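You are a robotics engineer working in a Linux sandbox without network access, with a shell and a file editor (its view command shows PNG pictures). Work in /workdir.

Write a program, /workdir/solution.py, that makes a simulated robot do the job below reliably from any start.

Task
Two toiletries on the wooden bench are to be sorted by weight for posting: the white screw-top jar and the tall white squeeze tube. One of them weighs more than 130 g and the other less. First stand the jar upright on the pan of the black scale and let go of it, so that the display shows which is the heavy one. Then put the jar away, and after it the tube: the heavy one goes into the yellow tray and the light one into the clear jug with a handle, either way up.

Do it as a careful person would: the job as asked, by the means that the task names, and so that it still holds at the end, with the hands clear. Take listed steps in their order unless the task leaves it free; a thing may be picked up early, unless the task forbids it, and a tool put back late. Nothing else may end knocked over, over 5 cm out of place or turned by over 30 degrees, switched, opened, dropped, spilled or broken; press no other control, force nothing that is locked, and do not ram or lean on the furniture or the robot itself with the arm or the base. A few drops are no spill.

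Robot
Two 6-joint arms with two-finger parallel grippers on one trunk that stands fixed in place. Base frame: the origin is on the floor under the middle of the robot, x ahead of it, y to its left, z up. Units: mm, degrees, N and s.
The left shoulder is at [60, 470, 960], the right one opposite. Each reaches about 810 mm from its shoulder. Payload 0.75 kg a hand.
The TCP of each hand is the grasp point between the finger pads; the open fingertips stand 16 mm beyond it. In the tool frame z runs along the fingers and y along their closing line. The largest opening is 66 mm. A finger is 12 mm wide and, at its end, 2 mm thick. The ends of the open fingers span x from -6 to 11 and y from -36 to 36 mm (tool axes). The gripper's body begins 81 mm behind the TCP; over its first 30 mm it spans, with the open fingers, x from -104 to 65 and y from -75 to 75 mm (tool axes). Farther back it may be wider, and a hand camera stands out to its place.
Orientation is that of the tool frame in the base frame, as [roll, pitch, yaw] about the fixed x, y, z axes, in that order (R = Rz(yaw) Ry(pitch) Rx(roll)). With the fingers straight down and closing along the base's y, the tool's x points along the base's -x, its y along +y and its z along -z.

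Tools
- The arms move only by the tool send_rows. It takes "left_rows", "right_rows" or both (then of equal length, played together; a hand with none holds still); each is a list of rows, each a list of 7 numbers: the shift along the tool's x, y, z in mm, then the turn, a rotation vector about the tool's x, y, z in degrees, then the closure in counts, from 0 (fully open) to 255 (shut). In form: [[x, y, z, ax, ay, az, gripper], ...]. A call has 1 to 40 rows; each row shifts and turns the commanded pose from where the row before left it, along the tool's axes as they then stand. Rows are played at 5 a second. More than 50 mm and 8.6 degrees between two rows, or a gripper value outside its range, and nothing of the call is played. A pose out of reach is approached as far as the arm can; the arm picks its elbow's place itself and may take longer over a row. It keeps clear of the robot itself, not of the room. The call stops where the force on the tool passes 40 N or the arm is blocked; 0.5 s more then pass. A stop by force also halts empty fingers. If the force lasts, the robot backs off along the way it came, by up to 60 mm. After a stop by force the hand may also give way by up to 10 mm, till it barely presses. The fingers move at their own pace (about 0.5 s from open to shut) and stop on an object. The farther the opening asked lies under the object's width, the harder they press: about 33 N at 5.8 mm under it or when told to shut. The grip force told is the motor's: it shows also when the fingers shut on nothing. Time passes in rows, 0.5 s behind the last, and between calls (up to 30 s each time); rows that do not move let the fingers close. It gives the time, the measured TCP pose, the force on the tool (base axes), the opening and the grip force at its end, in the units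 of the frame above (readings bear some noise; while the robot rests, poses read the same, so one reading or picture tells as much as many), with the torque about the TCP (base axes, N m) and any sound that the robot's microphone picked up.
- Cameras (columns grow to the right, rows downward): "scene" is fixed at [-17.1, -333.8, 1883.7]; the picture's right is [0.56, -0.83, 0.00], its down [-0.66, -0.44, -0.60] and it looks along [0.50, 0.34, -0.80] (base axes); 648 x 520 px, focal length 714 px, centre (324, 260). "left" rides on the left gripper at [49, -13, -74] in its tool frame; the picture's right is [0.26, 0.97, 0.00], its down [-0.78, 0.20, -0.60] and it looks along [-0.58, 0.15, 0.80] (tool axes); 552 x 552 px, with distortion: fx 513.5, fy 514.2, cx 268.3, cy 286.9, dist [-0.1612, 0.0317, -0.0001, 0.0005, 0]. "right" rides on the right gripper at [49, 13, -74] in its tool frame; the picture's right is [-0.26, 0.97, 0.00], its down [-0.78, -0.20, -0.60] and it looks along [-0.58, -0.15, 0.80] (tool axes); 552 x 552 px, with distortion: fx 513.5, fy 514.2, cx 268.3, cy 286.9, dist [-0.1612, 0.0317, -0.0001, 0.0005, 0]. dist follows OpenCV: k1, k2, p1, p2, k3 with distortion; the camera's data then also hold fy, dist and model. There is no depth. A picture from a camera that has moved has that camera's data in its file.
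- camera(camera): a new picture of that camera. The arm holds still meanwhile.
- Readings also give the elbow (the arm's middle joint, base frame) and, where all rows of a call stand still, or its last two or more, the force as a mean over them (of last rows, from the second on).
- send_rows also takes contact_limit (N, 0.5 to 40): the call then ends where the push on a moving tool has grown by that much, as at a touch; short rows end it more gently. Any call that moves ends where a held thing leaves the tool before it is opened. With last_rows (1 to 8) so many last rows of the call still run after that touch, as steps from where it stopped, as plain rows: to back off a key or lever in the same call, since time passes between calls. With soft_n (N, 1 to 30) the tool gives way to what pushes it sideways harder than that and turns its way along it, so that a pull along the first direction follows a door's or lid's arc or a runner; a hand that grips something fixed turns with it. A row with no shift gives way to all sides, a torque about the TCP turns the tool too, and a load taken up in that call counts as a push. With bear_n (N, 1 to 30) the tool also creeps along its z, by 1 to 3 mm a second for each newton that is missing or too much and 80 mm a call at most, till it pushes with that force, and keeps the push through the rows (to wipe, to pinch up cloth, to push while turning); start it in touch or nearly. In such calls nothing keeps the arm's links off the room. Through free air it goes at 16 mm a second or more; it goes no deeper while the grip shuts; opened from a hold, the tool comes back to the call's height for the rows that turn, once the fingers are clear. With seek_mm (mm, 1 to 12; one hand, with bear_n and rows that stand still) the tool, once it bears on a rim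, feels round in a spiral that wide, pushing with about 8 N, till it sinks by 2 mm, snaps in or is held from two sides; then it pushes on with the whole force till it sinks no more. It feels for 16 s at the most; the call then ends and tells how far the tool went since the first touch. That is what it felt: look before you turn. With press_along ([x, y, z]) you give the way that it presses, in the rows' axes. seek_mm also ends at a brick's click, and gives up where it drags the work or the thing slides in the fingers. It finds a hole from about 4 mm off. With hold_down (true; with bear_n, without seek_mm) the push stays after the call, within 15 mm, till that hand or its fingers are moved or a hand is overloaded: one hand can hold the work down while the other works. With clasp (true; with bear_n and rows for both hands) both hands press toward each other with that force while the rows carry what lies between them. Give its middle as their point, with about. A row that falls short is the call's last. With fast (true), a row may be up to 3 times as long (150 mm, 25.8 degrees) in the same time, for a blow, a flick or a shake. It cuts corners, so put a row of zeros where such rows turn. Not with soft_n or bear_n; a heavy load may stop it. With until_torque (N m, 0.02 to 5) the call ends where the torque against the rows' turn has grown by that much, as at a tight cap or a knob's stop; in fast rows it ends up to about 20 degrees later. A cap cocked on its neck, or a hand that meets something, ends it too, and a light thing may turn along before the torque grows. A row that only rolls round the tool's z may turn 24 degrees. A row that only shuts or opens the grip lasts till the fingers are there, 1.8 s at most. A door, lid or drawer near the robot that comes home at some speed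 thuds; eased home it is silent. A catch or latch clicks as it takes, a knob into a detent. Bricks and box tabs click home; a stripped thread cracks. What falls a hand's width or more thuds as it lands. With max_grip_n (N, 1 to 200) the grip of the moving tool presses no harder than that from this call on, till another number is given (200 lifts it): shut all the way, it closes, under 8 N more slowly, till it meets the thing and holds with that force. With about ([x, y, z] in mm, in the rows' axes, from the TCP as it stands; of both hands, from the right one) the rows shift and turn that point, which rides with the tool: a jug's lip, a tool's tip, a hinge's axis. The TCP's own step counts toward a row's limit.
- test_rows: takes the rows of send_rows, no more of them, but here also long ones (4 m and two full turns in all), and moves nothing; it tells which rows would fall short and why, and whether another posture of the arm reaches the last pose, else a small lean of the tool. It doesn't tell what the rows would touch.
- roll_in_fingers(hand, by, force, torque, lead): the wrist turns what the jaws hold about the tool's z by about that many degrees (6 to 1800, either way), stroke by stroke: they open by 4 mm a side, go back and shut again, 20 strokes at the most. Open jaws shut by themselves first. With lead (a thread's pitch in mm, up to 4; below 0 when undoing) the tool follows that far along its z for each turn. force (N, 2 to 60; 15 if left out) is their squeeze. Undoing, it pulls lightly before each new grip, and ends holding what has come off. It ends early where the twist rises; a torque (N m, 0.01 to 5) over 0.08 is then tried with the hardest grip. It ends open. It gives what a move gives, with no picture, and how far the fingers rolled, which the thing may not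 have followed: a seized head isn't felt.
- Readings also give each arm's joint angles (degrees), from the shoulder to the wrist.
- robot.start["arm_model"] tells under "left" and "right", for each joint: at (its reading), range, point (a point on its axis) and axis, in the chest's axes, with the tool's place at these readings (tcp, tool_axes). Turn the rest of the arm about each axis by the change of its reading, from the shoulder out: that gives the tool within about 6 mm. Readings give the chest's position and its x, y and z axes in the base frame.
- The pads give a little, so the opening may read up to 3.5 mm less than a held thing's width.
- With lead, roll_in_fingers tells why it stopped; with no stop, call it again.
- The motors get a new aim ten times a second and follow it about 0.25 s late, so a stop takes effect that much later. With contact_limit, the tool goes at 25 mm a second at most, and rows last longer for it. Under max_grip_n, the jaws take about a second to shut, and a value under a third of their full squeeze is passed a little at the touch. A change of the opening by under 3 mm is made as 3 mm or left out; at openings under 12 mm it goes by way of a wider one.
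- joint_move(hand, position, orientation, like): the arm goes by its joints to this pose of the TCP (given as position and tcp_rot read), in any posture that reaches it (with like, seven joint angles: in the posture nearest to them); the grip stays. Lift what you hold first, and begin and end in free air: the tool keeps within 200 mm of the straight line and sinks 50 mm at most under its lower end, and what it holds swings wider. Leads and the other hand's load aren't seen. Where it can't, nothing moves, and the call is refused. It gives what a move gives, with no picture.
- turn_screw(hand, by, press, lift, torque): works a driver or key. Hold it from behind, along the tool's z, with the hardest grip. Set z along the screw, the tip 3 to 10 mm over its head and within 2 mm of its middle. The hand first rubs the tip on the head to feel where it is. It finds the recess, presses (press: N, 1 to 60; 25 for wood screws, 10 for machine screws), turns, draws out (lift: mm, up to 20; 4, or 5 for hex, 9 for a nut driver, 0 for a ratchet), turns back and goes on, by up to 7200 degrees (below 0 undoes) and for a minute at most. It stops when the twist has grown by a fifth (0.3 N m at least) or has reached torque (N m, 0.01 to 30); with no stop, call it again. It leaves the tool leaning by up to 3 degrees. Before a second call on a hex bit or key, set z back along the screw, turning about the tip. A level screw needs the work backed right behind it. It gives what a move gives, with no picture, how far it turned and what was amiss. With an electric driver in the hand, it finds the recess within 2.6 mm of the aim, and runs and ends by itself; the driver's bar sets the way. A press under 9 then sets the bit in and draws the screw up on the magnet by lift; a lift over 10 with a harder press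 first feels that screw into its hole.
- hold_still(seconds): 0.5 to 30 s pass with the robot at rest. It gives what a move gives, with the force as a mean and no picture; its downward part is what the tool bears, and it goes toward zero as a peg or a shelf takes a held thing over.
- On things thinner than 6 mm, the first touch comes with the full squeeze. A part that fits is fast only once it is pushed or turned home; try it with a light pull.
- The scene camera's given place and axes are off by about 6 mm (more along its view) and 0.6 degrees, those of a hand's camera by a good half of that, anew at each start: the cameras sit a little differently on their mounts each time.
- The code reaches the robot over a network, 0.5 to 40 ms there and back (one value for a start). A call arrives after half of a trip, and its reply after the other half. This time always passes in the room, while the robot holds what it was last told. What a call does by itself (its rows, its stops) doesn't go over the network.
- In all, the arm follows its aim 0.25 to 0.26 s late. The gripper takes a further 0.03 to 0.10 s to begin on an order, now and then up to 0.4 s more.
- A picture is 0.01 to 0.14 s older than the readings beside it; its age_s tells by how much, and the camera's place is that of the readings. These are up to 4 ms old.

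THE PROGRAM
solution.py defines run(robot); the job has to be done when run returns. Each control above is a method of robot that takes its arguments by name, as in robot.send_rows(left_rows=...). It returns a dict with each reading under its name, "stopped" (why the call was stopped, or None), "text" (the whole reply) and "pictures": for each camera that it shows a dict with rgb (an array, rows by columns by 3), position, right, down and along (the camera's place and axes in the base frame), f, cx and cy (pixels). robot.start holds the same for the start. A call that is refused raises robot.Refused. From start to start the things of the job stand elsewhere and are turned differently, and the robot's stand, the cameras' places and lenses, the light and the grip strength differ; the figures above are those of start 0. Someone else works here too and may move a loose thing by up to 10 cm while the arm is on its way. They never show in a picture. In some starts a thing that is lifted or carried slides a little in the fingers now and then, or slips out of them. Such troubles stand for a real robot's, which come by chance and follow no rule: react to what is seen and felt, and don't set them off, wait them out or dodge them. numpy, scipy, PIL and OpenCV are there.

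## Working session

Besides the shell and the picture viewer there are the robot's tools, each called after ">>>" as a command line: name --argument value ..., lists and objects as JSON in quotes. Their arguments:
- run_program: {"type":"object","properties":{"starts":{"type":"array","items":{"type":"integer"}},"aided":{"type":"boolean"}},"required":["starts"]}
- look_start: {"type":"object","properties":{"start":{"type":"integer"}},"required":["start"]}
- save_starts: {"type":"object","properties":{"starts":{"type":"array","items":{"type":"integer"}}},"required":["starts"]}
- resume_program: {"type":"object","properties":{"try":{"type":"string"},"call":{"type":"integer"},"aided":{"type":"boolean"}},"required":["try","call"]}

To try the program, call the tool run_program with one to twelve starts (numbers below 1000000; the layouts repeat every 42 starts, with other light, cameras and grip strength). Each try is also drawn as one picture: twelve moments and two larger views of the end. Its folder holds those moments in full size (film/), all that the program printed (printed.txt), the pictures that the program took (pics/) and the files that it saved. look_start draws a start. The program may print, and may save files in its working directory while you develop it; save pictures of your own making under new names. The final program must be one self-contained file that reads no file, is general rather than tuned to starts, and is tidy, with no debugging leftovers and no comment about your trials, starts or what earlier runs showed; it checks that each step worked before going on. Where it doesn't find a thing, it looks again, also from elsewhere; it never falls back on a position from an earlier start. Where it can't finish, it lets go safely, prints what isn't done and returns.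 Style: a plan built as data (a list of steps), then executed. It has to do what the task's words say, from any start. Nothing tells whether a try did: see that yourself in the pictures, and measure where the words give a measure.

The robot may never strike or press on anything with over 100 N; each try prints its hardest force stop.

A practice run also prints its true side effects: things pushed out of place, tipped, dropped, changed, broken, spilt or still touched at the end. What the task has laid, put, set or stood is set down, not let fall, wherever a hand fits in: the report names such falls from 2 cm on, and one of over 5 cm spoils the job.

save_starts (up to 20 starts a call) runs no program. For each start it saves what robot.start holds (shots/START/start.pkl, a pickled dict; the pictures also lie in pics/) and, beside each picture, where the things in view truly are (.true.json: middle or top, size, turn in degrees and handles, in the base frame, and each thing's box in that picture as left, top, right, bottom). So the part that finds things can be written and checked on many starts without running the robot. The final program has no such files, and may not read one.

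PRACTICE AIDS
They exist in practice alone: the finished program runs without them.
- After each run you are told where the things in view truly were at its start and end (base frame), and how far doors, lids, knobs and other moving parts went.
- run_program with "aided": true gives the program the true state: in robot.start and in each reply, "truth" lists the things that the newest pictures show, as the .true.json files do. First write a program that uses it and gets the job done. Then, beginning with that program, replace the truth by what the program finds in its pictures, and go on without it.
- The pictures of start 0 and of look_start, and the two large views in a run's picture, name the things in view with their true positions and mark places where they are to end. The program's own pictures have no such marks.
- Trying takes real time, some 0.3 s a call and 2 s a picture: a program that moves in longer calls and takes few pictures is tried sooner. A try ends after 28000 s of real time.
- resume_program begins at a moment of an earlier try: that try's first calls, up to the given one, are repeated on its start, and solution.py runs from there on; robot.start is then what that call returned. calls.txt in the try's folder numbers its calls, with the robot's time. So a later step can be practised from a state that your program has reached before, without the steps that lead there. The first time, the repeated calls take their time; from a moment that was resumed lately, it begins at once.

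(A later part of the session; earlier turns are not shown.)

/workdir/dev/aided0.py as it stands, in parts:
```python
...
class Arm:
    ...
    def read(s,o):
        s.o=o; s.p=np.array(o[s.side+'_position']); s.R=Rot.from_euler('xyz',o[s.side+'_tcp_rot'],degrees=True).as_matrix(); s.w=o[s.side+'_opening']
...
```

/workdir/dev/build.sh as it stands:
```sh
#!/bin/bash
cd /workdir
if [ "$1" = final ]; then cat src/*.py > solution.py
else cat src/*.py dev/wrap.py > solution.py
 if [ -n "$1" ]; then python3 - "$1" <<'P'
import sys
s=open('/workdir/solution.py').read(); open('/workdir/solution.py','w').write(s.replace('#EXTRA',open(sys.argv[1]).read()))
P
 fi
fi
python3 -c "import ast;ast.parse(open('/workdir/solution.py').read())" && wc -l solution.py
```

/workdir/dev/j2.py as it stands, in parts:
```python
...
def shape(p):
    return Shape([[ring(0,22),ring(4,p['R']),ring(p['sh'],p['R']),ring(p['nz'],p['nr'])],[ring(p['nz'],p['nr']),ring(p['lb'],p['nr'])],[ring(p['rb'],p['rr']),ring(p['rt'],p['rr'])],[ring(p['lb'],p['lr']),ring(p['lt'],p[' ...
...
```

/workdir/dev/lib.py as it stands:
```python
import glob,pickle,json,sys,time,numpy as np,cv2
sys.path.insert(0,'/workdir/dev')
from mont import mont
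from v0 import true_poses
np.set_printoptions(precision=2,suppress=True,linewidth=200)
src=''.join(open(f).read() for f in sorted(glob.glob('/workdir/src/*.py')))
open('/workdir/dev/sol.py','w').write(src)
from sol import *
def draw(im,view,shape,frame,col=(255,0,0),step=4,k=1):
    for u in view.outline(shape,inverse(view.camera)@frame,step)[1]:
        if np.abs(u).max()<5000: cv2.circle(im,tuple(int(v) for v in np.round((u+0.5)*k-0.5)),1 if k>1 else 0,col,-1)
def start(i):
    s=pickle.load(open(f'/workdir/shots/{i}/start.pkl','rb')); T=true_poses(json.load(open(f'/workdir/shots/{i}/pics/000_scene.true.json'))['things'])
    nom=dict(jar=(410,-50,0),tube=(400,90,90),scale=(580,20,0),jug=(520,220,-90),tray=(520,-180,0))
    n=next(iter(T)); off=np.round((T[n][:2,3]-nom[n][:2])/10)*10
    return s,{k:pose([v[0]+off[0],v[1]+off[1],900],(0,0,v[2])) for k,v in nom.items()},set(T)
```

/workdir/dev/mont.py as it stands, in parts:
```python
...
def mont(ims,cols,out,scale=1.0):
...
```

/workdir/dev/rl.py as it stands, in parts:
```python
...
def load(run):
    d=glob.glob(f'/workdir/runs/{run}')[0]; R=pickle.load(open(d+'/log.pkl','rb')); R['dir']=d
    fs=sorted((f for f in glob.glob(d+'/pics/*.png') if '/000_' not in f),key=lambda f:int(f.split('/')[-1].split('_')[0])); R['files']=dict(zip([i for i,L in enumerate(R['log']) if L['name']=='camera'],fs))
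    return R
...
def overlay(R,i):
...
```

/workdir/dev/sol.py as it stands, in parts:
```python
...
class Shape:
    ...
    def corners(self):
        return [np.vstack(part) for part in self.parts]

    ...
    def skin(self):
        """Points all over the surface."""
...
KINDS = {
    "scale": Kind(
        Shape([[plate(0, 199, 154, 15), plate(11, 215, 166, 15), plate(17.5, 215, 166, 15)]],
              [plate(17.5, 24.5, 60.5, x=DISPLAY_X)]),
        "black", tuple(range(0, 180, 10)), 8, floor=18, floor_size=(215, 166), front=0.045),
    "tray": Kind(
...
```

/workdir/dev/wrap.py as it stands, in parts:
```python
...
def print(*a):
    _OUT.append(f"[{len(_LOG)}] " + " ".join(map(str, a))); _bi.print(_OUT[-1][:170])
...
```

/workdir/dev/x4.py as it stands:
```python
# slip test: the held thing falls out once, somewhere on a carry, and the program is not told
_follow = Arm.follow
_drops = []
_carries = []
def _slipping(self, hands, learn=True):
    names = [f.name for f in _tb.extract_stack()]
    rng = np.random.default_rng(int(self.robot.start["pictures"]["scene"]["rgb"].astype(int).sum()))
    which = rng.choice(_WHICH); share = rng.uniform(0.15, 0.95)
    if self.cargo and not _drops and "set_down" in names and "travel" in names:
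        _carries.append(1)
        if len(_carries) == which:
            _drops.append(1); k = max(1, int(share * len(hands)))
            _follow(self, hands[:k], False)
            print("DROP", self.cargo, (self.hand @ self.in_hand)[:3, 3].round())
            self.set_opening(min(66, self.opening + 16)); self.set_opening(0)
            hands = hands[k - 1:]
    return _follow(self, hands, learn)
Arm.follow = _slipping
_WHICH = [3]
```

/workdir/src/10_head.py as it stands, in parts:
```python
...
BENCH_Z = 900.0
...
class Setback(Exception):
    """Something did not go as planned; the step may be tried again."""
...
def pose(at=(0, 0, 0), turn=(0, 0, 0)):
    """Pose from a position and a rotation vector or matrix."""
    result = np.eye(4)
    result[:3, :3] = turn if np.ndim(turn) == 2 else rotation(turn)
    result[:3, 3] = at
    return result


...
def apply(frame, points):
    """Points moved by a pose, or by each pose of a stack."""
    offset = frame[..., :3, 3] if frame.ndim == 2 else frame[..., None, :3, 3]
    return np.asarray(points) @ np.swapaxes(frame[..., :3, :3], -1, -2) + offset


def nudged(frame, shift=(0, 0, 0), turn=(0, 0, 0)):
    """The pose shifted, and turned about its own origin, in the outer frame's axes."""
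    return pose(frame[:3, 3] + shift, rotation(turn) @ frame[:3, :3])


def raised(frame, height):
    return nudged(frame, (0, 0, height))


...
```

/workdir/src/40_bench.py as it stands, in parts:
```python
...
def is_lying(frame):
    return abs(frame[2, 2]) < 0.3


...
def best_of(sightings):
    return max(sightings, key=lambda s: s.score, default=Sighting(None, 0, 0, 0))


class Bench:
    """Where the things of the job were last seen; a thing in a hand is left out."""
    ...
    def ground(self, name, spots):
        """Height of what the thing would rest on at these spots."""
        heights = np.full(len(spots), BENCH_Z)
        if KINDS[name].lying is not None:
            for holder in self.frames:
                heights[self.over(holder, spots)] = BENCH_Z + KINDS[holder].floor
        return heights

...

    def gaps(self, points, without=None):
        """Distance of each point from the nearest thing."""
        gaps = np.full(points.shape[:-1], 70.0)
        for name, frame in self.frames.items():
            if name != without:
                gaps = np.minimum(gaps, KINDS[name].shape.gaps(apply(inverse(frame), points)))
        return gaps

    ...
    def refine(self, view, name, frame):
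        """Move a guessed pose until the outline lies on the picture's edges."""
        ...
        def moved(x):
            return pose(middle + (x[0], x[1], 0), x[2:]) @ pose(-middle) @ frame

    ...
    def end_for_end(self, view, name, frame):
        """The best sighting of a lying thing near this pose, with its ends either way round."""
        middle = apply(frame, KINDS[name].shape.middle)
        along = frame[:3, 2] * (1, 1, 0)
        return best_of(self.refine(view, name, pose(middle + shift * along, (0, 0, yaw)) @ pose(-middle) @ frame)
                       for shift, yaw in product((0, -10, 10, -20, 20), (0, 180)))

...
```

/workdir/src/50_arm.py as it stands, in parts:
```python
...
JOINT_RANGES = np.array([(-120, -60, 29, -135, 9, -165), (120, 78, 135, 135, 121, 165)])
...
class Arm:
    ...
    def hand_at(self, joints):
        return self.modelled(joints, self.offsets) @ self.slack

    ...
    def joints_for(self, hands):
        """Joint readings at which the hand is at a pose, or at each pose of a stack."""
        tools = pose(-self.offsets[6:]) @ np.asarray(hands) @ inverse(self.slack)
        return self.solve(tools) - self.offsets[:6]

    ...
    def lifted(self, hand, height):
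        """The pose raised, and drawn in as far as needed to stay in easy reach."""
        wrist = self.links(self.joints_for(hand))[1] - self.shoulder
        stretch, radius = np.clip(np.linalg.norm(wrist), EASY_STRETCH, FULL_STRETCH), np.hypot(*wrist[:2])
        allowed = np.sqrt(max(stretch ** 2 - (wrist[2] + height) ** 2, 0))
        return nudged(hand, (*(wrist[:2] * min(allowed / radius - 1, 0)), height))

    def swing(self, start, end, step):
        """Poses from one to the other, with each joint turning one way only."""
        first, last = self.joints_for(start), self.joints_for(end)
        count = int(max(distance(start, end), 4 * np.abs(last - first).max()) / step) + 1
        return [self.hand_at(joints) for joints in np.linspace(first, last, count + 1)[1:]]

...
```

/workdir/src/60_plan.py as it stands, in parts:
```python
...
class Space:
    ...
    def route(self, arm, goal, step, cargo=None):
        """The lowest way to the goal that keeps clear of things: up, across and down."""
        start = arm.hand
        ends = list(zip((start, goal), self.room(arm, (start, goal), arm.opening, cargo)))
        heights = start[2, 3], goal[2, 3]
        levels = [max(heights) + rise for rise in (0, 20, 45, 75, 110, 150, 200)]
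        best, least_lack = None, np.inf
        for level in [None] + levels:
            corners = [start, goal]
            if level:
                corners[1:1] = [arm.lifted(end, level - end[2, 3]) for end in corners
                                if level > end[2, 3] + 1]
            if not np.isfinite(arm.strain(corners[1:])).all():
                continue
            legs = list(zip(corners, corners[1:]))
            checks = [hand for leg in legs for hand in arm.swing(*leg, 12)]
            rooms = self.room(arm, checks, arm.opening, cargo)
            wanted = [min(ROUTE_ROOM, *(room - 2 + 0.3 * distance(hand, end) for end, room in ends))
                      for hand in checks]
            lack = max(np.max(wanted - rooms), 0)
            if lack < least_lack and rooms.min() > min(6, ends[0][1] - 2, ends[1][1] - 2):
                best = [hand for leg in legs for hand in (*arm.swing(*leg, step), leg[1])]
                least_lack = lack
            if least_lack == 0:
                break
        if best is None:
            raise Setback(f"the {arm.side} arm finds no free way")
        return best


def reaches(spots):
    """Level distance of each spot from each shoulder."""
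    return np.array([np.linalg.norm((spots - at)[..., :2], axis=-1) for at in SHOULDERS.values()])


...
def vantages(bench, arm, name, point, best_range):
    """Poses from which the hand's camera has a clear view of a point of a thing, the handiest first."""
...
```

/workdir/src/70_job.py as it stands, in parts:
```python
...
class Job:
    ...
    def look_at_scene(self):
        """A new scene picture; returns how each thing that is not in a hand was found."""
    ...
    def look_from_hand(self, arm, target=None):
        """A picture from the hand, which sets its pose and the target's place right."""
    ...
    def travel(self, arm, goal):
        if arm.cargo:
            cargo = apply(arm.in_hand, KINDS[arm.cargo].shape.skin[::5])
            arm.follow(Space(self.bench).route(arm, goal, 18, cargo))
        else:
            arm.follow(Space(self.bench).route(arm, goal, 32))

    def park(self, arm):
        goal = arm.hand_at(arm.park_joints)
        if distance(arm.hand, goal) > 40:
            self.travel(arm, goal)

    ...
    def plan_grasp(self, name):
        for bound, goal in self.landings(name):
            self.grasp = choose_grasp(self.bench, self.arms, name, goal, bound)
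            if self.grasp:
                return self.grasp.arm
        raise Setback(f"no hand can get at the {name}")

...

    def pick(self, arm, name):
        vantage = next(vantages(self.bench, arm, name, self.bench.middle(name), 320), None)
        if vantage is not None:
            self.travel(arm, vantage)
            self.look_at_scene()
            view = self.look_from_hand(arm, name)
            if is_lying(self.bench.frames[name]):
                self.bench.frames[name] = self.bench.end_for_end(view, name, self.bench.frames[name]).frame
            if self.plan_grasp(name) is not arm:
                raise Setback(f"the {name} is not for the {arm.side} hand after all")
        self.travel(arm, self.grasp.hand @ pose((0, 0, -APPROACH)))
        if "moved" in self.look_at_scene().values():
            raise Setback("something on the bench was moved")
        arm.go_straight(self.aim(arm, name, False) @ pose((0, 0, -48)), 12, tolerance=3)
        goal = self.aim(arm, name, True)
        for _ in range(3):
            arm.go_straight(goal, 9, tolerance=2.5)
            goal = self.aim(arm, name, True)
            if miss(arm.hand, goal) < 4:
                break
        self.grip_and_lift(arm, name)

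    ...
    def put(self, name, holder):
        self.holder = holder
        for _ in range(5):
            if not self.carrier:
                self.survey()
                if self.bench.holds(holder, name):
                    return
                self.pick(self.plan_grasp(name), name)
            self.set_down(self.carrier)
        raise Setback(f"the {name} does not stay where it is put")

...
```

```bash
cd /workdir && cp -r src dev/src_bak_1 && python3 - <<'E'
import re
def sub(f,a,b):
    s=open(f).read(); assert s.count(a)==1,(f,a,s.count(a)); open(f,'w').write(s.replace(a,b))
sub('src/50_arm.py','''    def swing(self, start, end, step):''','''    def within_limits(self, hand):
        """The pose, changed as far as the joints' limits demand."""
        return self.hand_at(np.clip(self.joints_for(hand), JOINT_RANGES[0] + 1, JOINT_RANGES[1] - 1))

    def swing(self, start, end, step):''')
sub('src/60_plan.py','''                corners[1:1] = [arm.lifted(end, level - end[2, 3]) for end in corners
                                if level > end[2, 3] + 1]''','''                corners[1:1] = [arm.within_limits(arm.lifted(end, level - end[2, 3]))
                                for end in corners if level > end[2, 3] + 1]''')
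sub('src/70_job.py','''    def pick(self, arm, name):
        vantage = next(vantages(self.bench, arm, name, self.bench.middle(name), 320), None)
        if vantage is not None:
            self.travel(arm, vantage)
            self.look_at_scene()
            view = self.look_from_hand(arm, name)
            if is_lying(self.bench.frames[name]):
                self.bench.frames[name] = self.bench.end_for_end(view, name, self.bench.frames[name]).frame
            if self.plan_grasp(name) is not arm:
                raise Setback(f"the {name} is not for the {arm.side} hand after all")
        self.travel''','''    def inspect(self, arm, name):
        """Look at the thing from the hand; only that tells a fallen thing's ends apart."""
        vantage = next(vantages(self.bench, arm, name, self.bench.middle(name), 320), None)
        if vantage is not None:
            self.travel(arm, vantage)
            self.look_at_scene()
            view = self.look_from_hand(arm, name)
            if is_lying(self.bench.frames[name]):
                self.bench.frames[name] = self.bench.end_for_end(view, name, self.bench.frames[name]).frame

    def choose_hand(self, name):
        """The arm that is to take the thing, once it has had its own look at it."""
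        if is_lying(self.bench.frames[name]):
            arm = self.arms[reaches(self.bench.middle(name)).argmin()]
        else:
            arm = self.plan_grasp(name)
        for _ in self.arms:
            self.inspect(arm, name)
            if self.plan_grasp(name) is arm:
                return arm
            self.park(arm)
            arm = self.grasp.arm
        raise Setback(f"it is not clear which hand can take the {name}")

    def pick(self, name):
        arm = self.choose_hand(name)
        self.travel''')
sub('src/70_job.py','self.pick(self.plan_grasp(name), name)','self.pick(name)')
sub('src/40_bench.py','''        heights = np.full(len(spots), BENCH_Z)''','''        heights = np.full(spots.shape[:-1], BENCH_Z)''')
sub('src/40_bench.py','''    def gaps(self, points, without=None):''','''    def laid(self, name, frame):
        """A fallen thing's pose, tipped and lowered till it rests on what is below."""
        middle, across = apply(frame, KINDS[name].shape.middle), np.cross((0, 0, 1), frame[:3, 2])
        poses = np.array([turned_about(frame, middle, tip * across) for tip in range(-14, 15)])
        points = apply(poses, KINDS[name].shape.skin[::5])
        lifts = (self.ground(name, points[..., :2]) - points[..., 2]).max(1)
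        return raised(poses[lifts.argmin()], lifts.min())

    def gaps(self, points, without=None):''')
sub('src/40_bench.py','''        return best_of(self.refine(view, name, pose(middle + shift * along, (0, 0, yaw)) @ pose(-middle) @ frame)
                       for shift, yaw in product((0, -10, 10, -20, 20), (0, 180)))''','''        guesses = [nudged(turned_about(frame, middle, (0, 0, yaw)), shift * along)
                   for shift, yaw in product((0, -10, 10, -20, 20), (0, 180))]
        return best_of(self.refine(view, name, self.laid(name, guess)) for guess in guesses)''')
sub('src/40_bench.py','''            return pose(middle + (x[0], x[1], 0), x[2:]) @ pose(-middle) @ frame''','''            return nudged(turned_about(frame, middle, x[2:]), (x[0], x[1], 0))''')
sub('src/10_head.py','''def raised(frame, height):''','''def turned_about(frame, point, turn):
    return pose(point, turn) @ pose(-point) @ frame


def raised(frame, height):''')
E
dev/build.sh && cd dev && python3 - <<'E'
from lib import *
b=Bench(); b.frames={'scale':pose((580,20,900))}
for n in ('tube','jar'):
  for x in (300,440,470,490,580):
    f=pose((x,20,900))@KINDS[n].lying; g=b.laid(n,f); print(n,x,apply(g,KINDS[n].shape.middle),apply(f,KINDS[n].shape.middle),g[:3,2],f[:3,2])
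E
time python3 p4.py tube 0 40 | grep -v " True .*\[\] 0"
```

```text
1817 solution.py
tube 300 [314.87  20.   909.87] [314.87  20.   908.26] [ 0.99  0.   -0.1 ] [ 1.    0.   -0.09]
tube 440 [454.87  20.   923.76] [454.87  20.   908.26] [1.   0.   0.09] [ 1.    0.   -0.09]
tube 470 [484.87  20.   927.82] [484.87  20.   908.26] [ 1.    0.   -0.09] [ 1.    0.   -0.09]
tube 490 [504.87  20.   927.87] [504.87  20.   908.26] [ 0.99  0.   -0.1 ] [ 1.    0.   -0.09]
tube 580 [594.87  20.   927.87] [594.87  20.   908.26] [ 0.99  0.   -0.1 ] [ 1.    0.   -0.09]
jar 300 [291.5   20.   925.19] [291.5  20.  925. ] [1. 0. 0.] [1. 0. 0.]
jar 440 [431.5   20.   931.88] [431.5  20.  925. ] [0.98 0.   0.19] [1. 0. 0.]
jar 470 [461.5  20.  940.5] [461.5  20.  925. ] [0.97 0.   0.24] [1. 0. 0.]
jar 490 [481.5   20.   943.19] [481.5  20.  925. ] [1. 0. 0.] [1. 0. 0.]
jar 580 [571.5   20.   943.19] [571.5  20.  925. ] [1. 0. 0.] [1. 0. 0.]
40 ok 32
2 False (0, 50) jug [455. 160.] 245 917 [] 80 ['no hand can get at the tube'] 2 5
5 False (50, 0) jug [468. 101.] 18 917 ['tl144c12'] 62 ['the left arm finds no free way'] 2 1
11 False (0, 0) jug [553. 166.] 239 917 [] 80 ['no hand can get at the tube'] 2 4
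23 True (0, 0) jug [474.  57.] 235 935 ['tl108c35'] 45 ['the left arm finds no free way'] 1 1
26 True (0, 50) jug [424. 198.] 346 917 ['tl144c13'] 59 ['the left arm finds no free way'] 1 1
31 False (50, 50) jug [502. 146.] 264 917 [] 80 ['no hand can get at the tube'] 2 4
32 False (0, 50) jug [601. 290.] 299 917 [] 60 ['no hand can get at the tube'] 2 3
34 False (0, 0) jug [633. 227.] 174 917 [] 51 ['no hand can get at the tube'] 2 3
38 False (0, 0) jug [427. 171.] 158 917 ['tl108c28'] 80 ['the left arm finds no free way'] 2 1
39 False (50, -50) jug [566. 238.] 339 917 [] 76 ['no hand can get at the tube'] 2 3
real	0m29.466s
user	0m54.652s
sys	0m0.958s
```

```bash
cd /workdir && sed -i 's/^_WHICH = .*/_WHICH = [1, 2]/' dev/x4.py && dev/build.sh /workdir/dev/x4.py
```

```text
1836 solution.py
```

>>> run_program --starts '[50,51,52,53,54,55]' --aided true

```text
start 50: the program ran to its end; ended at 298 s after 159 calls; force stops 0; side effects: finds tray was pushed out of place; picture: runs/021_start50/film.png
truly, at the start (base frame, mm): vitamin jar middle [460.0, -50.0, 951.0], turned 90.0 degrees; dosing scale pan top [648.0, 20.0, 918.0], turned -90.0 degrees; pocket finds tray inside top [570.0, -180.0, 904.0], turned -180.0 degrees; hand cream tube middle [450.0, 90.0, 990.0], turned 90.0 degrees; measuring jug middle [570.0, 198.0, 963.0], turned 90.0 degrees; door key middle [390.0, 460.0, 901.0], turned 130.0 degrees; coin middle [390.0, 520.0, 901.0], turned 90.0 degrees; coat button middle [390.0, 590.0, 902.0], turned 90.0 degrees
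truly, at the end (base frame, mm): vitamin jar middle [622.0, -179.0, 925.0], turned -78.0 degrees; dosing scale pan top [685.0, 51.0, 918.0], turned -95.0 degrees; pocket finds tray inside top [541.0, -96.0, 914.0], turned 11.0 degrees; hand cream tube middle [450.0, 90.0, 990.0], turned 90.0 degrees; measuring jug middle [570.0, 198.0, 963.0], turned 90.0 degrees; coat button middle [390.0, 590.0, 902.0], turned 90.0 degrees; coin middle [390.0, 520.0, 901.0], turned 90.0 degrees; clothes peg middle [378.0, 899.0, 905.0], turned 101.0 degrees; clothes peg jaw middle [388.0, 899.0, 905.0], turned to -0.0 degrees (shut 0.0, open 20.0); door key middle [390.0, 460.0, 901.0], turned 130.0 degrees
truly, parts that move: clothes peg jaw turns from 0 (shut) to 20 (open) degrees: -0 at the start, -0 to -0 on the way, -0 at the end; dosing scale tare button slides from 0 (shut) to 2 (open) mm: -0 at the start, -0 to -0 on the way, -0 at the end; sorting bench far right drawer slides from 0 (shut) to 336 (open) mm: 0 at the start, 0 to 0 on the way, 0 at the end; travel soap case lid turns from 0 (shut) to 120 (open) degrees: -0 at the start, -0 to -0 on the way, -0 at the end; hand vacuum power button slides from 0 (shut) to 2 (open) mm: -0 at the start, -0 to -0 on the way, -0 at the end; mending chest elastic drawer slides from 0 (shut) to 125 (open) mm: 0 at the start, 0 to 0 on the way, 0 at the end; ultraviolet steriliser start button slides from 0 (shut) to 3 (open) mm: -0 at the start, -0 to -0 on the way, -0 at the end; sorting bench right drawer slides from 0 (shut) to 336 (open) mm: 0 at the start, 0 to 0 on the way, 0 at the end
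[44] The jar weighs 161 g.
[62] DROP jar [583. -32. 996.]
[66] Setback at 'put the jar away': the jar has slipped out
[103] Setback at 'put the jar away': something on the bench was moved
[133] Setback at 'put the jar away': no hand can get at the jar
[138] Setback at 'put the jar away': no hand can get at the jar
[143] Setback at 'put the jar away': no hand can get at the jar
[148] Setback at 'put the jar away': no hand can get at the jar
[153] Setback at 'put the jar away': no hand can get at the jar
[158] Setback at 'put the jar away': no hand can get at the jar
[159] Not done: put the jar away; put the tube away; see that both are where they belong

start 51: the program ran to its end; ended at 158 s after 124 calls; force stops 0; side effects: none; picture: runs/021_start51/film.png
truly, at the start (base frame, mm): vitamin jar middle [410.0, -50.0, 951.0], turned 90.0 degrees; dosing scale pan top [598.0, 20.0, 918.0], turned -90.0 degrees; pocket finds tray inside top [520.0, -180.0, 904.0], turned -180.0 degrees; hand cream tube middle [400.0, 90.0, 990.0], turned 90.0 degrees; measuring jug middle [520.0, 198.0, 963.0], turned 90.0 degrees; door key middle [340.0, 460.0, 901.0], turned 130.0 degrees; coin middle [340.0, 520.0, 901.0], turned 90.0 degrees; coat button middle [340.0, 590.0, 902.0], turned 90.0 degrees; sorting bench right drawer middle [499.0, 437.0, 781.0], slid to 0.0 (shut 0.0, open 336.0); pocket finds tray middle [520.0, -180.0, 920.0], turned -180.0 degrees; ultraviolet steriliser start button middle [662.0, 390.0, 918.0], slid to -0.0 (shut 0.0, open 3.0); toothbrush middle [564.0, 732.0, 906.0], turned -158.0 degrees
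truly, at the end (base frame, mm): vitamin jar middle [522.0, -179.0, 955.0], turned 81.0 degrees; dosing scale pan top [598.0, 20.0, 918.0], turned -90.0 degrees; pocket finds tray inside top [520.0, -180.0, 904.0], turned 180.0 degrees; hand cream tube middle [521.0, 218.0, 994.0], turned 151.0 degrees; measuring jug middle [520.0, 198.0, 963.0], turned 90.0 degrees
truly, parts that move: sorting bench right drawer slides from 0 (shut) to 336 (open) mm: 0 at the start, 0 to 0 on the way, 0 at the end; ultraviolet steriliser start button slides from 0 (shut) to 3 (open) mm: -0 at the start, -0 to -0 on the way, -0 at the end; dosing scale tare button slides from 0 (shut) to 2 (open) mm: -0 at the start, -0 to -0 on the way, -0 at the end; sorting bench far right drawer slides from 0 (shut) to 336 (open) mm: 0 at the start, 0 to 0 on the way, 0 at the end; travel soap case lid turns from 0 (shut) to 120 (open) degrees: -0 at the start, -0 to -0 on the way, -0 at the end; hand vacuum power button slides from 0 (shut) to 2 (open) mm: -0 at the start, -0 to -0 on the way, -0 at the end; mending chest ribbon drawer slides from 0 (shut) to 125 (open) mm: 0 at the start, 0 to 0 on the way, 0 at the end; mending chest elastic drawer slides from 0 (shut) to 125 (open) mm: 0 at the start, 0 to 0 on the way, 0 at the end
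[43] The jar weighs 161 g.
[61] DROP jar [ 545. -117.  966.]
[124] Done: the jar is in the tray, the tube is in the jug

start 52: the program ran to its end; ended at 203 s after 125 calls; force stops 0; side effects: none; picture: runs/021_start52/film.png
truly, at the start (base frame, mm): vitamin jar middle [410.0, -50.0, 951.0], turned 90.0 degrees; dosing scale pan top [598.0, 20.0, 918.0], turned -90.0 degrees; pocket finds tray inside top [520.0, -180.0, 904.0], turned -180.0 degrees; hand cream tube middle [400.0, 90.0, 990.0], turned 90.0 degrees; measuring jug middle [520.0, 198.0, 963.0], turned 90.0 degrees; door key middle [340.0, 460.0, 901.0], turned 130.0 degrees; coin middle [340.0, 520.0, 901.0], turned 90.0 degrees; coat button middle [340.0, 590.0, 902.0], turned 90.0 degrees; sorting bench right drawer middle [499.0, 437.0, 781.0], slid to 0.0 (shut 0.0, open 336.0); ultraviolet steriliser start button middle [662.0, 390.0, 918.0], slid to -0.0 (shut 0.0, open 3.0); pocket finds tray middle [520.0, -180.0, 920.0], turned -180.0 degrees; toothbrush middle [564.0, 732.0, 906.0], turned -158.0 degrees
truly, at the end (base frame, mm): vitamin jar middle [564.0, -118.0, 943.0], turned 35.0 degrees; dosing scale pan top [598.0, 20.0, 918.0], turned -90.0 degrees; pocket finds tray inside top [514.0, -223.0, 904.0], turned 173.0 degrees; hand cream tube middle [400.0, 90.0, 990.0], turned 90.0 degrees; measuring jug middle [520.0, 198.0, 963.0], turned 90.0 degrees; coat button middle [340.0, 590.0, 902.0], turned 90.0 degrees; coin middle [340.0, 520.0, 901.0], turned 90.0 degrees; clothes peg middle [328.0, 899.0, 905.0], turned 101.0 degrees; door key middle [340.0, 460.0, 901.0], turned 130.0 degrees; clothes peg jaw middle [338.0, 999.0, 905.0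], turned to -0.0 degrees (shut 0.0, open 20.0)
truly, parts that move: sorting bench right drawer slides from 0 (shut) to 336 (open) mm: 0 at the start, 0 to 0 on the way, 0 at the end; ultraviolet steriliser start button slides from 0 (shut) to 3 (open) mm: -0 at the start, -0 to -0 on the way, -0 at the end; clothes peg jaw turns from 0 (shut) to 20 (open) degrees: -0 at the start, -0 to -0 on the way, -0 at the end; dosing scale tare button slides from 0 (shut) to 2 (open) mm: -0 at the start, -0 to -0 on the way, -0 at the end; sorting bench far right drawer slides from 0 (shut) to 336 (open) mm: 0 at the start, 0 to 0 on the way, 0 at the end; travel soap case lid turns from 0 (shut) to 120 (open) degrees: -0 at the start, -0 to -0 on the way, -0 at the end; hand vacuum power button slides from 0 (shut) to 2 (open) mm: -0 at the start, -0 to -0 on the way, -0 at the end; mending chest elastic drawer slides from 0 (shut) to 125 (open) mm: 0 at the start, 0 to 0 on the way, 0 at the end
[43] The jar weighs 161 g.
[61] DROP jar [552. -68. 970.]
[65] Setback at 'put the jar away': the jar has slipped out
[76] Setback at 'put the jar away': the jar is not in front of the hand
[84] Setback at 'put the jar away': the jar is not in front of the hand
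[92] Setback at 'put the jar away': the jar is not in front of the hand
[100] Setback at 'put the jar away': the jar is not in front of the hand
[108] Setback at 'put the jar away': the jar is not in front of the hand
[116] Setback at 'put the jar away': the jar is not in front of the hand
[124] Setback at 'put the jar away': the jar is not in front of the hand
[125] Not done: put the jar away; put the tube away; see that both are where they belong

start 53: the program ran to its end; ended at 237 s after 154 calls; force stops 0; side effects: none; picture: runs/021_start53/film.png
truly, at the start (base frame, mm): vitamin jar middle [410.0, 0.0, 951.0], turned 90.0 degrees; dosing scale pan top [598.0, 70.0, 918.0], turned -90.0 degrees; pocket finds tray inside top [520.0, -130.0, 904.0], turned -180.0 degrees; hand cream tube middle [400.0, 140.0, 990.0], turned 90.0 degrees; measuring jug middle [520.0, 248.0, 963.0], turned 90.0 degrees; vitamin jar lid middle [410.0, 0.0, 998.0], turned 90.0 degrees; dosing scale tare button middle [494.0, 15.0, 919.0], slid to -0.0 (shut 0.0, open 2.0); dosing scale middle [580.0, 70.0, 909.0], turned -90.0 degrees; door key middle [340.0, 510.0, 901.0], turned 130.0 degrees
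truly, at the end (base frame, mm): vitamin jar middle [540.0, -131.0, 955.0], turned -31.0 degrees; dosing scale pan top [598.0, 70.0, 918.0], turned -90.0 degrees; hand cream tube middle [501.0, 277.0, 991.0], turned 69.0 degrees; measuring jug middle [520.0, 248.0, 963.0], turned 90.0 degrees; coat button middle [340.0, 640.0, 902.0], turned 90.0 degrees; coin middle [340.0, 570.0, 901.0], turned 90.0 degrees; door key middle [340.0, 510.0, 901.0], turned 130.0 degrees; clothes peg middle [328.0, 949.0, 905.0], turned 101.0 degrees; clothes peg jaw middle [338.0, 949.0, 905.0], turned to -0.0 degrees (shut 0.0, open 20.0)
truly, parts that move: dosing scale tare button slides from 0 (shut) to 2 (open) mm: -0 at the start, -0 to -0 on the way, -0 at the end; clothes peg jaw turns from 0 (shut) to 20 (open) degrees: -0 at the start, -0 to -0 on the way, -0 at the end; sorting bench far right drawer slides from 0 (shut) to 336 (open) mm: 0 at the start, 0 to 0 on the way, 0 at the end; travel soap case lid turns from 0 (shut) to 120 (open) degrees: -0 at the start, -0 to -0 on the way, -0 at the end; mending chest ribbon drawer slides from 0 (shut) to 125 (open) mm: 0 at the start, 0 to 0 on the way, 0 at the end; ultraviolet steriliser start button slides from 0 (shut) to 3 (open) mm: -0 at the start, -0 to -0 on the way, -0 at the end; sorting bench right drawer slides from 0 (shut) to 336 (open) mm: 0 at the start, 0 to 0 on the way, 0 at the end; mending chest elastic drawer slides from 0 (shut) to 125 (open) mm: 0 at the start, 0 to 0 on the way, 0 at the end
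[20] DROP jar [455.   9. 955.]
[24] Setback at 'stand the jar on the scale': the jar has slipped out
[37] Setback at 'stand the jar on the scale': it is not clear which hand can take the jar
[73] The jar weighs 161 g.
[154] Done: the jar is in the tray, the tube is in the jug

start 54: the program ran to its end; ended at 232 s after 156 calls; force stops 0; side effects: finds tray was pushed out of place; picture: runs/021_start54/film.png
truly, at the start (base frame, mm): vitamin jar middle [460.0, -50.0, 951.0], turned 90.0 degrees; dosing scale pan top [648.0, 20.0, 918.0], turned -90.0 degrees; pocket finds tray inside top [570.0, -180.0, 904.0], turned -180.0 degrees; hand cream tube middle [450.0, 90.0, 990.0], turned 90.0 degrees; measuring jug middle [570.0, 198.0, 963.0], turned 90.0 degrees; door key middle [390.0, 460.0, 901.0], turned 130.0 degrees; coin middle [390.0, 520.0, 901.0], turned 90.0 degrees; coat button middle [390.0, 590.0, 902.0], turned 90.0 degrees
truly, at the end (base frame, mm): vitamin jar middle [587.0, -240.0, 955.0], turned -41.0 degrees; dosing scale pan top [648.0, 20.0, 918.0], turned -90.0 degrees; pocket finds tray inside top [567.0, -241.0, 904.0], turned -170.0 degrees; hand cream tube middle [571.0, 220.0, 994.0], turned 145.0 degrees; measuring jug middle [570.0, 198.0, 963.0], turned 90.0 degrees; coat button middle [390.0, 590.0, 902.0], turned 90.0 degrees; coin middle [390.0, 520.0, 901.0], turned 90.0 degrees; clothes peg middle [378.0, 899.0, 905.0], turned 101.0 degrees; door key middle [390.0, 460.0, 901.0], turned 130.0 degrees
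truly, parts that move: dosing scale tare button slides from 0 (shut) to 2 (open) mm: -0 at the start, -0 to -0 on the way, -0 at the end; sorting bench far right drawer slides from 0 (shut) to 336 (open) mm: 0 at the start, 0 to 0 on the way, 0 at the end; travel soap case lid turns from 0 (shut) to 120 (open) degrees: -0 at the start, -0 to -0 on the way, -0 at the end; mending chest elastic drawer slides from 0 (shut) to 125 (open) mm: 0 at the start, 0 to 0 on the way, 0 at the end; hand vacuum power button slides from 0 (shut) to 2 (open) mm: -0 at the start, -0 to -0 on the way, -0 at the end; mending chest ribbon drawer slides from 0 (shut) to 125 (open) mm: 0 at the start, 0 to 0 on the way, 0 at the end; mending chest spare soap drawer slides from 0 (shut) to 125 (open) mm: 0 at the start, 0 to 0 on the way, 0 at the end; mending chest thimbles drawer slides from 0 (shut) to 125 (open) mm: 0 at the start, 0 to 0 on the way, 0 at the end
[45] The jar weighs 161 g.
[63] DROP jar [ 589.  -66. 1017.]
[67] Setback at 'put the jar away': the jar has slipped out
[156] Done: the jar is in the tray, the tube is in the jug

start 55: the program ran to its end; ended at 222 s after 149 calls; force stops 0; side effects: none; picture: runs/021_start55/film.png
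truly, at the start (base frame, mm): vitamin jar middle [460.0, 0.0, 951.0], turned 90.0 degrees; dosing scale pan top [648.0, 70.0, 918.0], turned -90.0 degrees; pocket finds tray inside top [570.0, -130.0, 904.0], turned -180.0 degrees; hand cream tube middle [450.0, 140.0, 990.0], turned 90.0 degrees; measuring jug middle [570.0, 248.0, 963.0], turned 90.0 degrees; door key middle [390.0, 510.0, 901.0], turned 130.0 degrees; coin middle [390.0, 570.0, 901.0], turned 90.0 degrees; coat button middle [390.0, 640.0, 902.0], turned 90.0 degrees
truly, at the end (base frame, mm): vitamin jar middle [593.0, -131.0, 955.0], turned 88.0 degrees; dosing scale pan top [648.0, 70.0, 918.0], turned -90.0 degrees; pocket finds tray inside top [570.0, -130.0, 904.0], turned 180.0 degrees; hand cream tube middle [571.0, 272.0, 994.0], turned 154.0 degrees; measuring jug middle [570.0, 248.0, 963.0], turned 90.0 degrees
truly, parts that move: dosing scale tare button slides from 0 (shut) to 2 (open) mm: -0 at the start, -0 to -0 on the way, -0 at the end; sorting bench far right drawer slides from 0 (shut) to 336 (open) mm: 0 at the start, 0 to 0 on the way, 0 at the end; travel soap case lid turns from 0 (shut) to 120 (open) degrees: -0 at the start, -0 to -0 on the way, -0 at the end; mending chest ribbon drawer slides from 0 (shut) to 125 (open) mm: 0 at the start, 0 to 0 on the way, 0 at the end; mending chest elastic drawer slides from 0 (shut) to 125 (open) mm: 0 at the start, 0 to 0 on the way, 0 at the end; mending chest pegs drawer slides from 0 (shut) to 125 (open) mm: 0 at the start, 0 to 0 on the way, 0 at the end; ultraviolet steriliser start button slides from 0 (shut) to 3 (open) mm: -0 at the start, -0 to -0 on the way, -0 at the end; hand vacuum power button slides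 from 0 (shut) to 2 (open) mm: -0 at the start, -0 to -0 on the way, -0 at the end
[20] DROP jar [ 452.    2. 1017.]
[25] Setback at 'stand the jar on the scale': the jar has slipped out
[72] The jar weighs 161 g.
[149] Done: the jar is in the tray, the tube is in the jug
```

```bash
cd /workdir/dev && cat rl.py | head -60; python3 rl.py 021_start54 b 60 100
```

```text
from lib import *
import sol
def load(run):
    d=glob.glob(f'/workdir/runs/{run}')[0]; R=pickle.load(open(d+'/log.pkl','rb')); R['dir']=d
    fs=sorted((f for f in glob.glob(d+'/pics/*.png') if '/000_' not in f),key=lambda f:int(f.split('/')[-1].split('_')[0])); R['files']=dict(zip([i for i,L in enumerate(R['log']) if L['name']=='camera'],fs))
    return R
def pic(R,i):
    L=R['log'][i]; c=L['args']['camera']; p=dict(L['reply']['pictures'][c]); p['rgb']=cv2.imread(R['files'][i])[...,::-1].copy(); return c,p
def after(R,i): return R['log'][i+1]['state'] if i+1<len(R['log']) else R['end']
def view(R,i):
    c,p=pic(R,i); v=View(p); st=after(R,i)
    if c!='scene':
        a=st['arms'][c]; v.camera=a['hand']@a['mount']
        v.cover(v.free,fingers(round(a['opening'])),v.camera@inverse(a['mount']),8)
    return c,v,st
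def overlay(R,i):
    c,v,st=view(R,i); im=v.rgb.astype(np.uint8).copy()
    for n,f in st['frames'].items(): draw(im,v,KINDS[n].shape,f,(255,0,0),step=2 if c!='scene' else 4)
    for s,a in st['arms'].items():
        if c in('scene',s):
            draw(im,v,fingers(round(a['opening']),False),a['hand'],(0,255,0),step=1.5 if c!='scene' else 3)
            if a['cargo']: draw(im,v,KINDS[a['cargo']].shape,a['hand']@a['in_hand'],(0,0,255),step=1.5 if c!='scene' else 4)
    if c!='scene': im=im[::-1,::-1].copy()
    cv2.putText(im,f"{i+1} {'/'.join(R['log'][i]['where'][1:-2][-2:])}",(5,22),0,0.7,(255,255,0),2); return im
def brief(R,a=0,b=999):
    last={}
    for i,L in enumerate(R['log']):
        o=L['reply']; st=after(R,i); ch=''
        for x in o.get('truth',[]):
            if x['name'] in('vitamin jar','hand cream tube','measuring jug','pocket finds tray inside','dosing scale pan'):
                c=np.array(x.get('centre',x.get('top'))); k=x['name']
                if k in last and np.abs(c-last[k][0]).max()>1.5: ch+=f" {k.split()[-1]}->{c.astype(int)} t{x.get('tilt')}"
                last[k]=(c,)
        if not a<=i+1<=b: continue
        w='/'.join(L['where'][1:-1][-4:])
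        if L['name']=='camera':
            c=L['args']['camera']; e=''
            if c!='scene': A=st['arms'][c]; e=f"{A['hand'][:3,3].round()}"+(f" tr {A['trace'][0]:.0f} {A['trace'][1]:.2f} {A['trace'][2]:.2f} {A['trace'][3][[0,1,4]].round()}" if A.get('trace') and A['cargo'] else '')
            print(i+1,c,e,ch)
        else:
            s=[k for k in L['args'] if k.endswith('_rows')][0][:-5]; A=st['arms'][s]; F=np.linalg.norm(o[s+'_force'])
            print(i+1,s[0],w.replace('/follow/send',''),len(L['args'][s+'_rows']),'t%.0f'%o['time_s'],A['hand'][:3,3].round().astype(int),'F%.0f w%.1f'%(F,o[s+'_opening']),o['stopped'] or '')
if __name__=='__main__':
    R=load(sys.argv[1])
    if sys.argv[2]=='b': brief(R,*map(int,sys.argv[3:]))
    else: mont([overlay(R,int(i)-1) for i in sys.argv[3:]],int(sys.argv[2]),'/workdir/dev/m1.png',0.75)
60 r grip_and_lift/go_straight/_slipping/follow 5 t102 [ 613   -3 1047] F10 w40.7 
61 scene  
62 right [ 612.   -4. 1047.] 
63 r set_down/travel/_slipping/follow 9 t105 [ 598  -57 1111] F34 w40.7 
64 r set_down/travel/_slipping/set_opening 2 t106 [ 596  -58 1117] F31 w56.9 
65 r set_down/travel/_slipping/set_opening 2 t108 [ 596  -59 1116] F17 w0.0 
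66 r set_down/travel/_slipping/follow 27 t114 [ 574 -184 1060] F9 w0.0 
67 r set_down/go_straight/_slipping/follow 1 t114 [ 574 -184 1053] F4 w0.0 
68 r release/set_opening 2 t116 [ 574 -185 1053] F4 w25.9 
69 r withdraw/go_straight/_slipping/follow 8 t118 [ 569 -270 1111] F10 w25.9 
70 r release/withdraw/set_opening 2 t119 [ 569 -270 1112] F1 w65.9 
71 r park/travel/_slipping/follow 31 t126 [ 169 -701 1150] F15 w65.9 
72 scene  
73 r inspect/travel/_slipping/follow 21 t132 [ 381 -190 1080] F19 w65.9 
74 scene  
75 right [ 379. -187. 1081.] 
76 r pick/travel/_slipping/follow 40 t142 [ 447 -155 1000] F4 w65.9 
77 r pick/travel/_slipping/follow 2 t142 [ 449 -154  999] F9 w65.9 
78 scene  
79 right [ 448. -150.  997.] 
80 r pick/go_straight/_slipping/follow 4 t144 [ 474 -142  964] F16 w65.9 
81 right [ 473. -144.  965.] 
82 r pick/go_straight/_slipping/follow 6 t146 [ 499 -126  933] F17 w65.9 
83 r pick/go_straight/_slipping/follow 1 t147 [ 501 -124  932] F18 w65.5 
84 r pick/go_straight/_slipping/follow 1 t148 [ 501 -124  931] F19 w65.2 
85 r pick/go_straight/_slipping/follow 1 t148 [ 501 -124  931] F20 w65.5 
86 right [ 501. -126.  932.] 
87 r pick/go_straight/_slipping/follow 1 t150 [ 501 -125  932] F25 w65.5 
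88 r pick/go_straight/_slipping/follow 1 t150 [ 500 -126  931] F32 w65.5 
89 r pick/go_straight/_slipping/follow 1 t151 [ 500 -126  931] F35 w65.5 
90 r pick/go_straight/_slipping/follow 1 t152 [ 499 -126  931] F32 w65.9 
91 right [ 499. -128.  930.] 
92 r pick/grip_and_lift/grip/set_opening 2 t154 [ 496 -128  925] F24 w48.2 
93 r grip_and_lift/go_straight/_slipping/follow 5 t155 [ 491 -129  955] F12 w48.2 
94 scene  
95 right [ 493. -133.  957.] 
96 r set_down/travel/_slipping/follow 40 t165 [ 561 -223 1020] F22 w48.2 
97 r set_down/travel/_slipping/follow 15 t168 [ 581 -249 1022] F19 w48.2 
98 r set_down/go_straight/_slipping/follow 2 t169 [ 586 -247 1033] F8 w48.2 
99 scene  
100 right [ 587. -248. 1033.] 
```

```bash
cd /workdir/dev && python3 rl.py 021_start54 3 61 72 75 79 86 94
```

```text
(no output)
```

View /workdir/dev/m1.png

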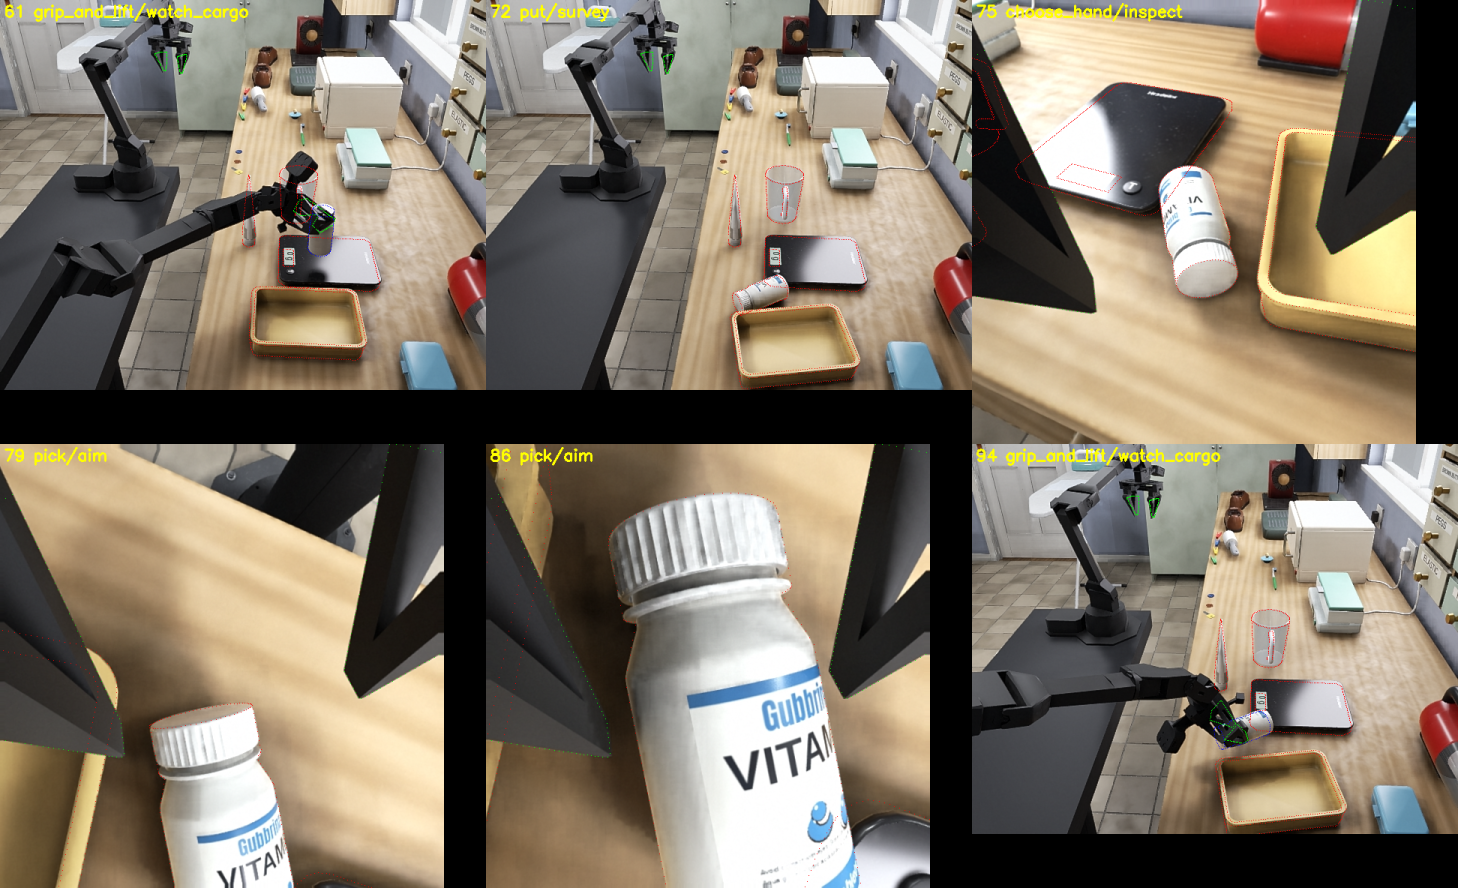

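```bash
cd /workdir/dev && python3 rl.py 021_start50 b 70 134 | cut -c1-110; python3 rl.py 021_start52 b 68 78 | cut -c1-110
```

```text
70 r park/travel/_slipping/follow 28 t130 [ 164 -697 1152] F12 w65.9 
71 scene  
72 r inspect/travel/_slipping/follow 29 t139 [ 299  -47 1045] F16 w65.9 
73 scene  
74 right [ 297.  -47. 1049.] 
75 r pick/travel/_slipping/follow 40 t150 [ 419  -92 1000] F21 w65.9 
76 scene  
77 right [421. -92. 998.] 
78 r pick/go_straight/_slipping/follow 5 t153 [453 -95 960] F16 w65.9 
79 right [454. -92. 959.] 
80 r pick/go_straight/_slipping/follow 6 t155 [487 -93 935] F18 w65.9 
81 r pick/go_straight/_slipping/follow 1 t156 [488 -93 934] F19 w65.9 
82 r pick/go_straight/_slipping/follow 1 t156 [489 -93 933] F16 w65.6 
83 r pick/go_straight/_slipping/follow 1 t157 [488 -94 932] F19 w65.6 
84 right [489. -91. 934.] 
85 r pick/go_straight/_slipping/follow 2 t158 [488 -93 934] F33 w65.9 
86 r pick/go_straight/_slipping/follow 1 t159 [488 -93 934] F24 w65.9 
87 r pick/go_straight/_slipping/follow 1 t160 [488 -94 934] F33 w65.6 
88 r pick/go_straight/_slipping/follow 1 t161 [487 -94 934] F35 w65.6 
89 right [488. -91. 934.] 
90 r pick/go_straight/_slipping/follow 2 t162 [487 -95 934] F26 w65.3 
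91 r pick/go_straight/_slipping/follow 1 t163 [486 -97 933] F21 w65.3 
92 r pick/go_straight/_slipping/follow 1 t163 [486 -97 933] F28 w65.9 
93 r pick/go_straight/_slipping/follow 1 t164 [486 -96 933] F26 w65.9 
94 right [486. -94. 932.] 
95 r pick/grip_and_lift/grip/set_opening 2 t170 [487 -96 932] F26 w52.9 
96 r grip_and_lift/go_straight/_slipping/follow 5 t172 [484 -96 956] F12 w52.7 
97 scene  
98 right [487. -86. 956.] 
99 r set_down/travel/_slipping/follow 40 t181 [ 596 -177  991] F8 w52.1 
100 r set_down/travel/_slipping/follow 2 t182 [ 599 -179  992] F3 w51.8 
101 r set_down/go_straight/_slipping/follow 4 t184 [ 600 -181 1021] F13 w51.8 
102 scene  
103 right [ 602. -180. 1024.]  jar->[ 618 -180 1012] t72
104 r go_straight/_slipping/follow 4 t188 [ 602 -181 1055] F13 w51.6 
105 scene  
106 right [ 603. -180. 1056.] 
107 r set_down/travel/_slipping/follow 4 t192 [ 600 -179 1018] F5 w51.3 
108 r set_down/go_straight/_slipping/follow 1 t193 [ 602 -179 1018] F15 w51.3 
109 scene  
110 right [ 603. -178. 1018.] 
111 r set_down/go_straight/_slipping/follow 5 t197 [ 603 -180  984] F7 w51.3 
112 scene  
113 right [ 603. -179.  984.] 
114 r set_down/sink_onto/_slipping/follow 1 t200 [ 602 -180  980] F7 w51.3 
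115 r set_down/sink_onto/_slipping/follow 1 t201 [ 602 -179  978] F7 w51.3 
116 r set_down/sink_onto/_slipping/follow 1 t201 [ 602 -180  973] F7 w51.3 
117 r set_down/sink_onto/_slipping/follow 1 t202 [ 601 -180  969] F6 w51.3 
118 r set_down/sink_onto/_slipping/follow 1 t203 [ 601 -180  965] F7 w51.3 
119 r set_down/sink_onto/_slipping/follow 1 t204 [ 601 -180  961] F7 w51.3 
120 r set_down/sink_onto/_slipping/follow 1 t204 [ 602 -180  957] F5 w51.0 
121 r set_down/sink_onto/_slipping/follow 1 t205 [ 602 -179  955] F6 w51.3 
122 r set_down/sink_onto/_slipping/follow 1 t206 [ 602 -179  951] F7 w51.3 
123 r set_down/sink_onto/_slipping/follow 1 t207 [ 603 -180  948] F6 w51.3 
124 r set_down/sink_onto/_slipping/follow 1 t208 [ 602 -180  945] F7 w51.3 
125 r set_down/sink_onto/_slipping/follow 1 t208 [ 603 -179  945] F9 w51.3 
126 r put/set_down/sink_onto 1 t209 [ 603 -179  944] F8 w51.3 
127 r put/set_down/release/set_opening 2 t211 [ 604 -180  945] F7 w65.9 
128 r withdraw/go_straight/_slipping/follow 8 t213 [ 533 -197 1022] F18 w65.9 
129 r park/travel/_slipping/follow 27 t219 [ 161 -698 1152] F8 w65.9 
130 scene   inside->[541 -96 914] tNone
131 r inspect/travel/_slipping/follow 20 t226 [ 447 -226 1084] F22 w65.9 
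132 scene  
133 right [ 450. -222. 1084.] 
134 r park/travel/_slipping/follow 21 t233 [ 164 -699 1154] F14 w65.9 
68 r release/withdraw/set_opening 2 t103 [ 460 -215 1110] F7 w66.1 
69 r park/travel/_slipping/follow 19 t108 [ 158 -695 1154] F7 w66.1 
70 scene  
71 r inspect/travel/_slipping/follow 20 t113 [ 406 -192 1097] F16 w66.1 
72 scene  
73 right [ 405. -191. 1099.] 
74 r pick/travel/_slipping/follow 9 t116 [ 543 -169 1044] F11 w66.1 
75 scene  
76 right [ 544. -165. 1044.] 
77 r park/travel/_slipping/follow 23 t122 [ 156 -694 1154] F13 w66.1 
78 scene  
```

```bash
cd /workdir/dev && cat > m2.py <<'E'
from rl import *
ims=[]
for a in sys.argv[2:]:
    r,*ii=a.split(':'); R=load(r); ims+=[overlay(R,int(i)-1) for i in ii]
mont(ims,int(sys.argv[1]),'/workdir/dev/m1.png',0.62)
E
python3 m2.py 4 021_start50:71:74:94:97:102:130 021_start52:70:73
```

```text
(no output)
```

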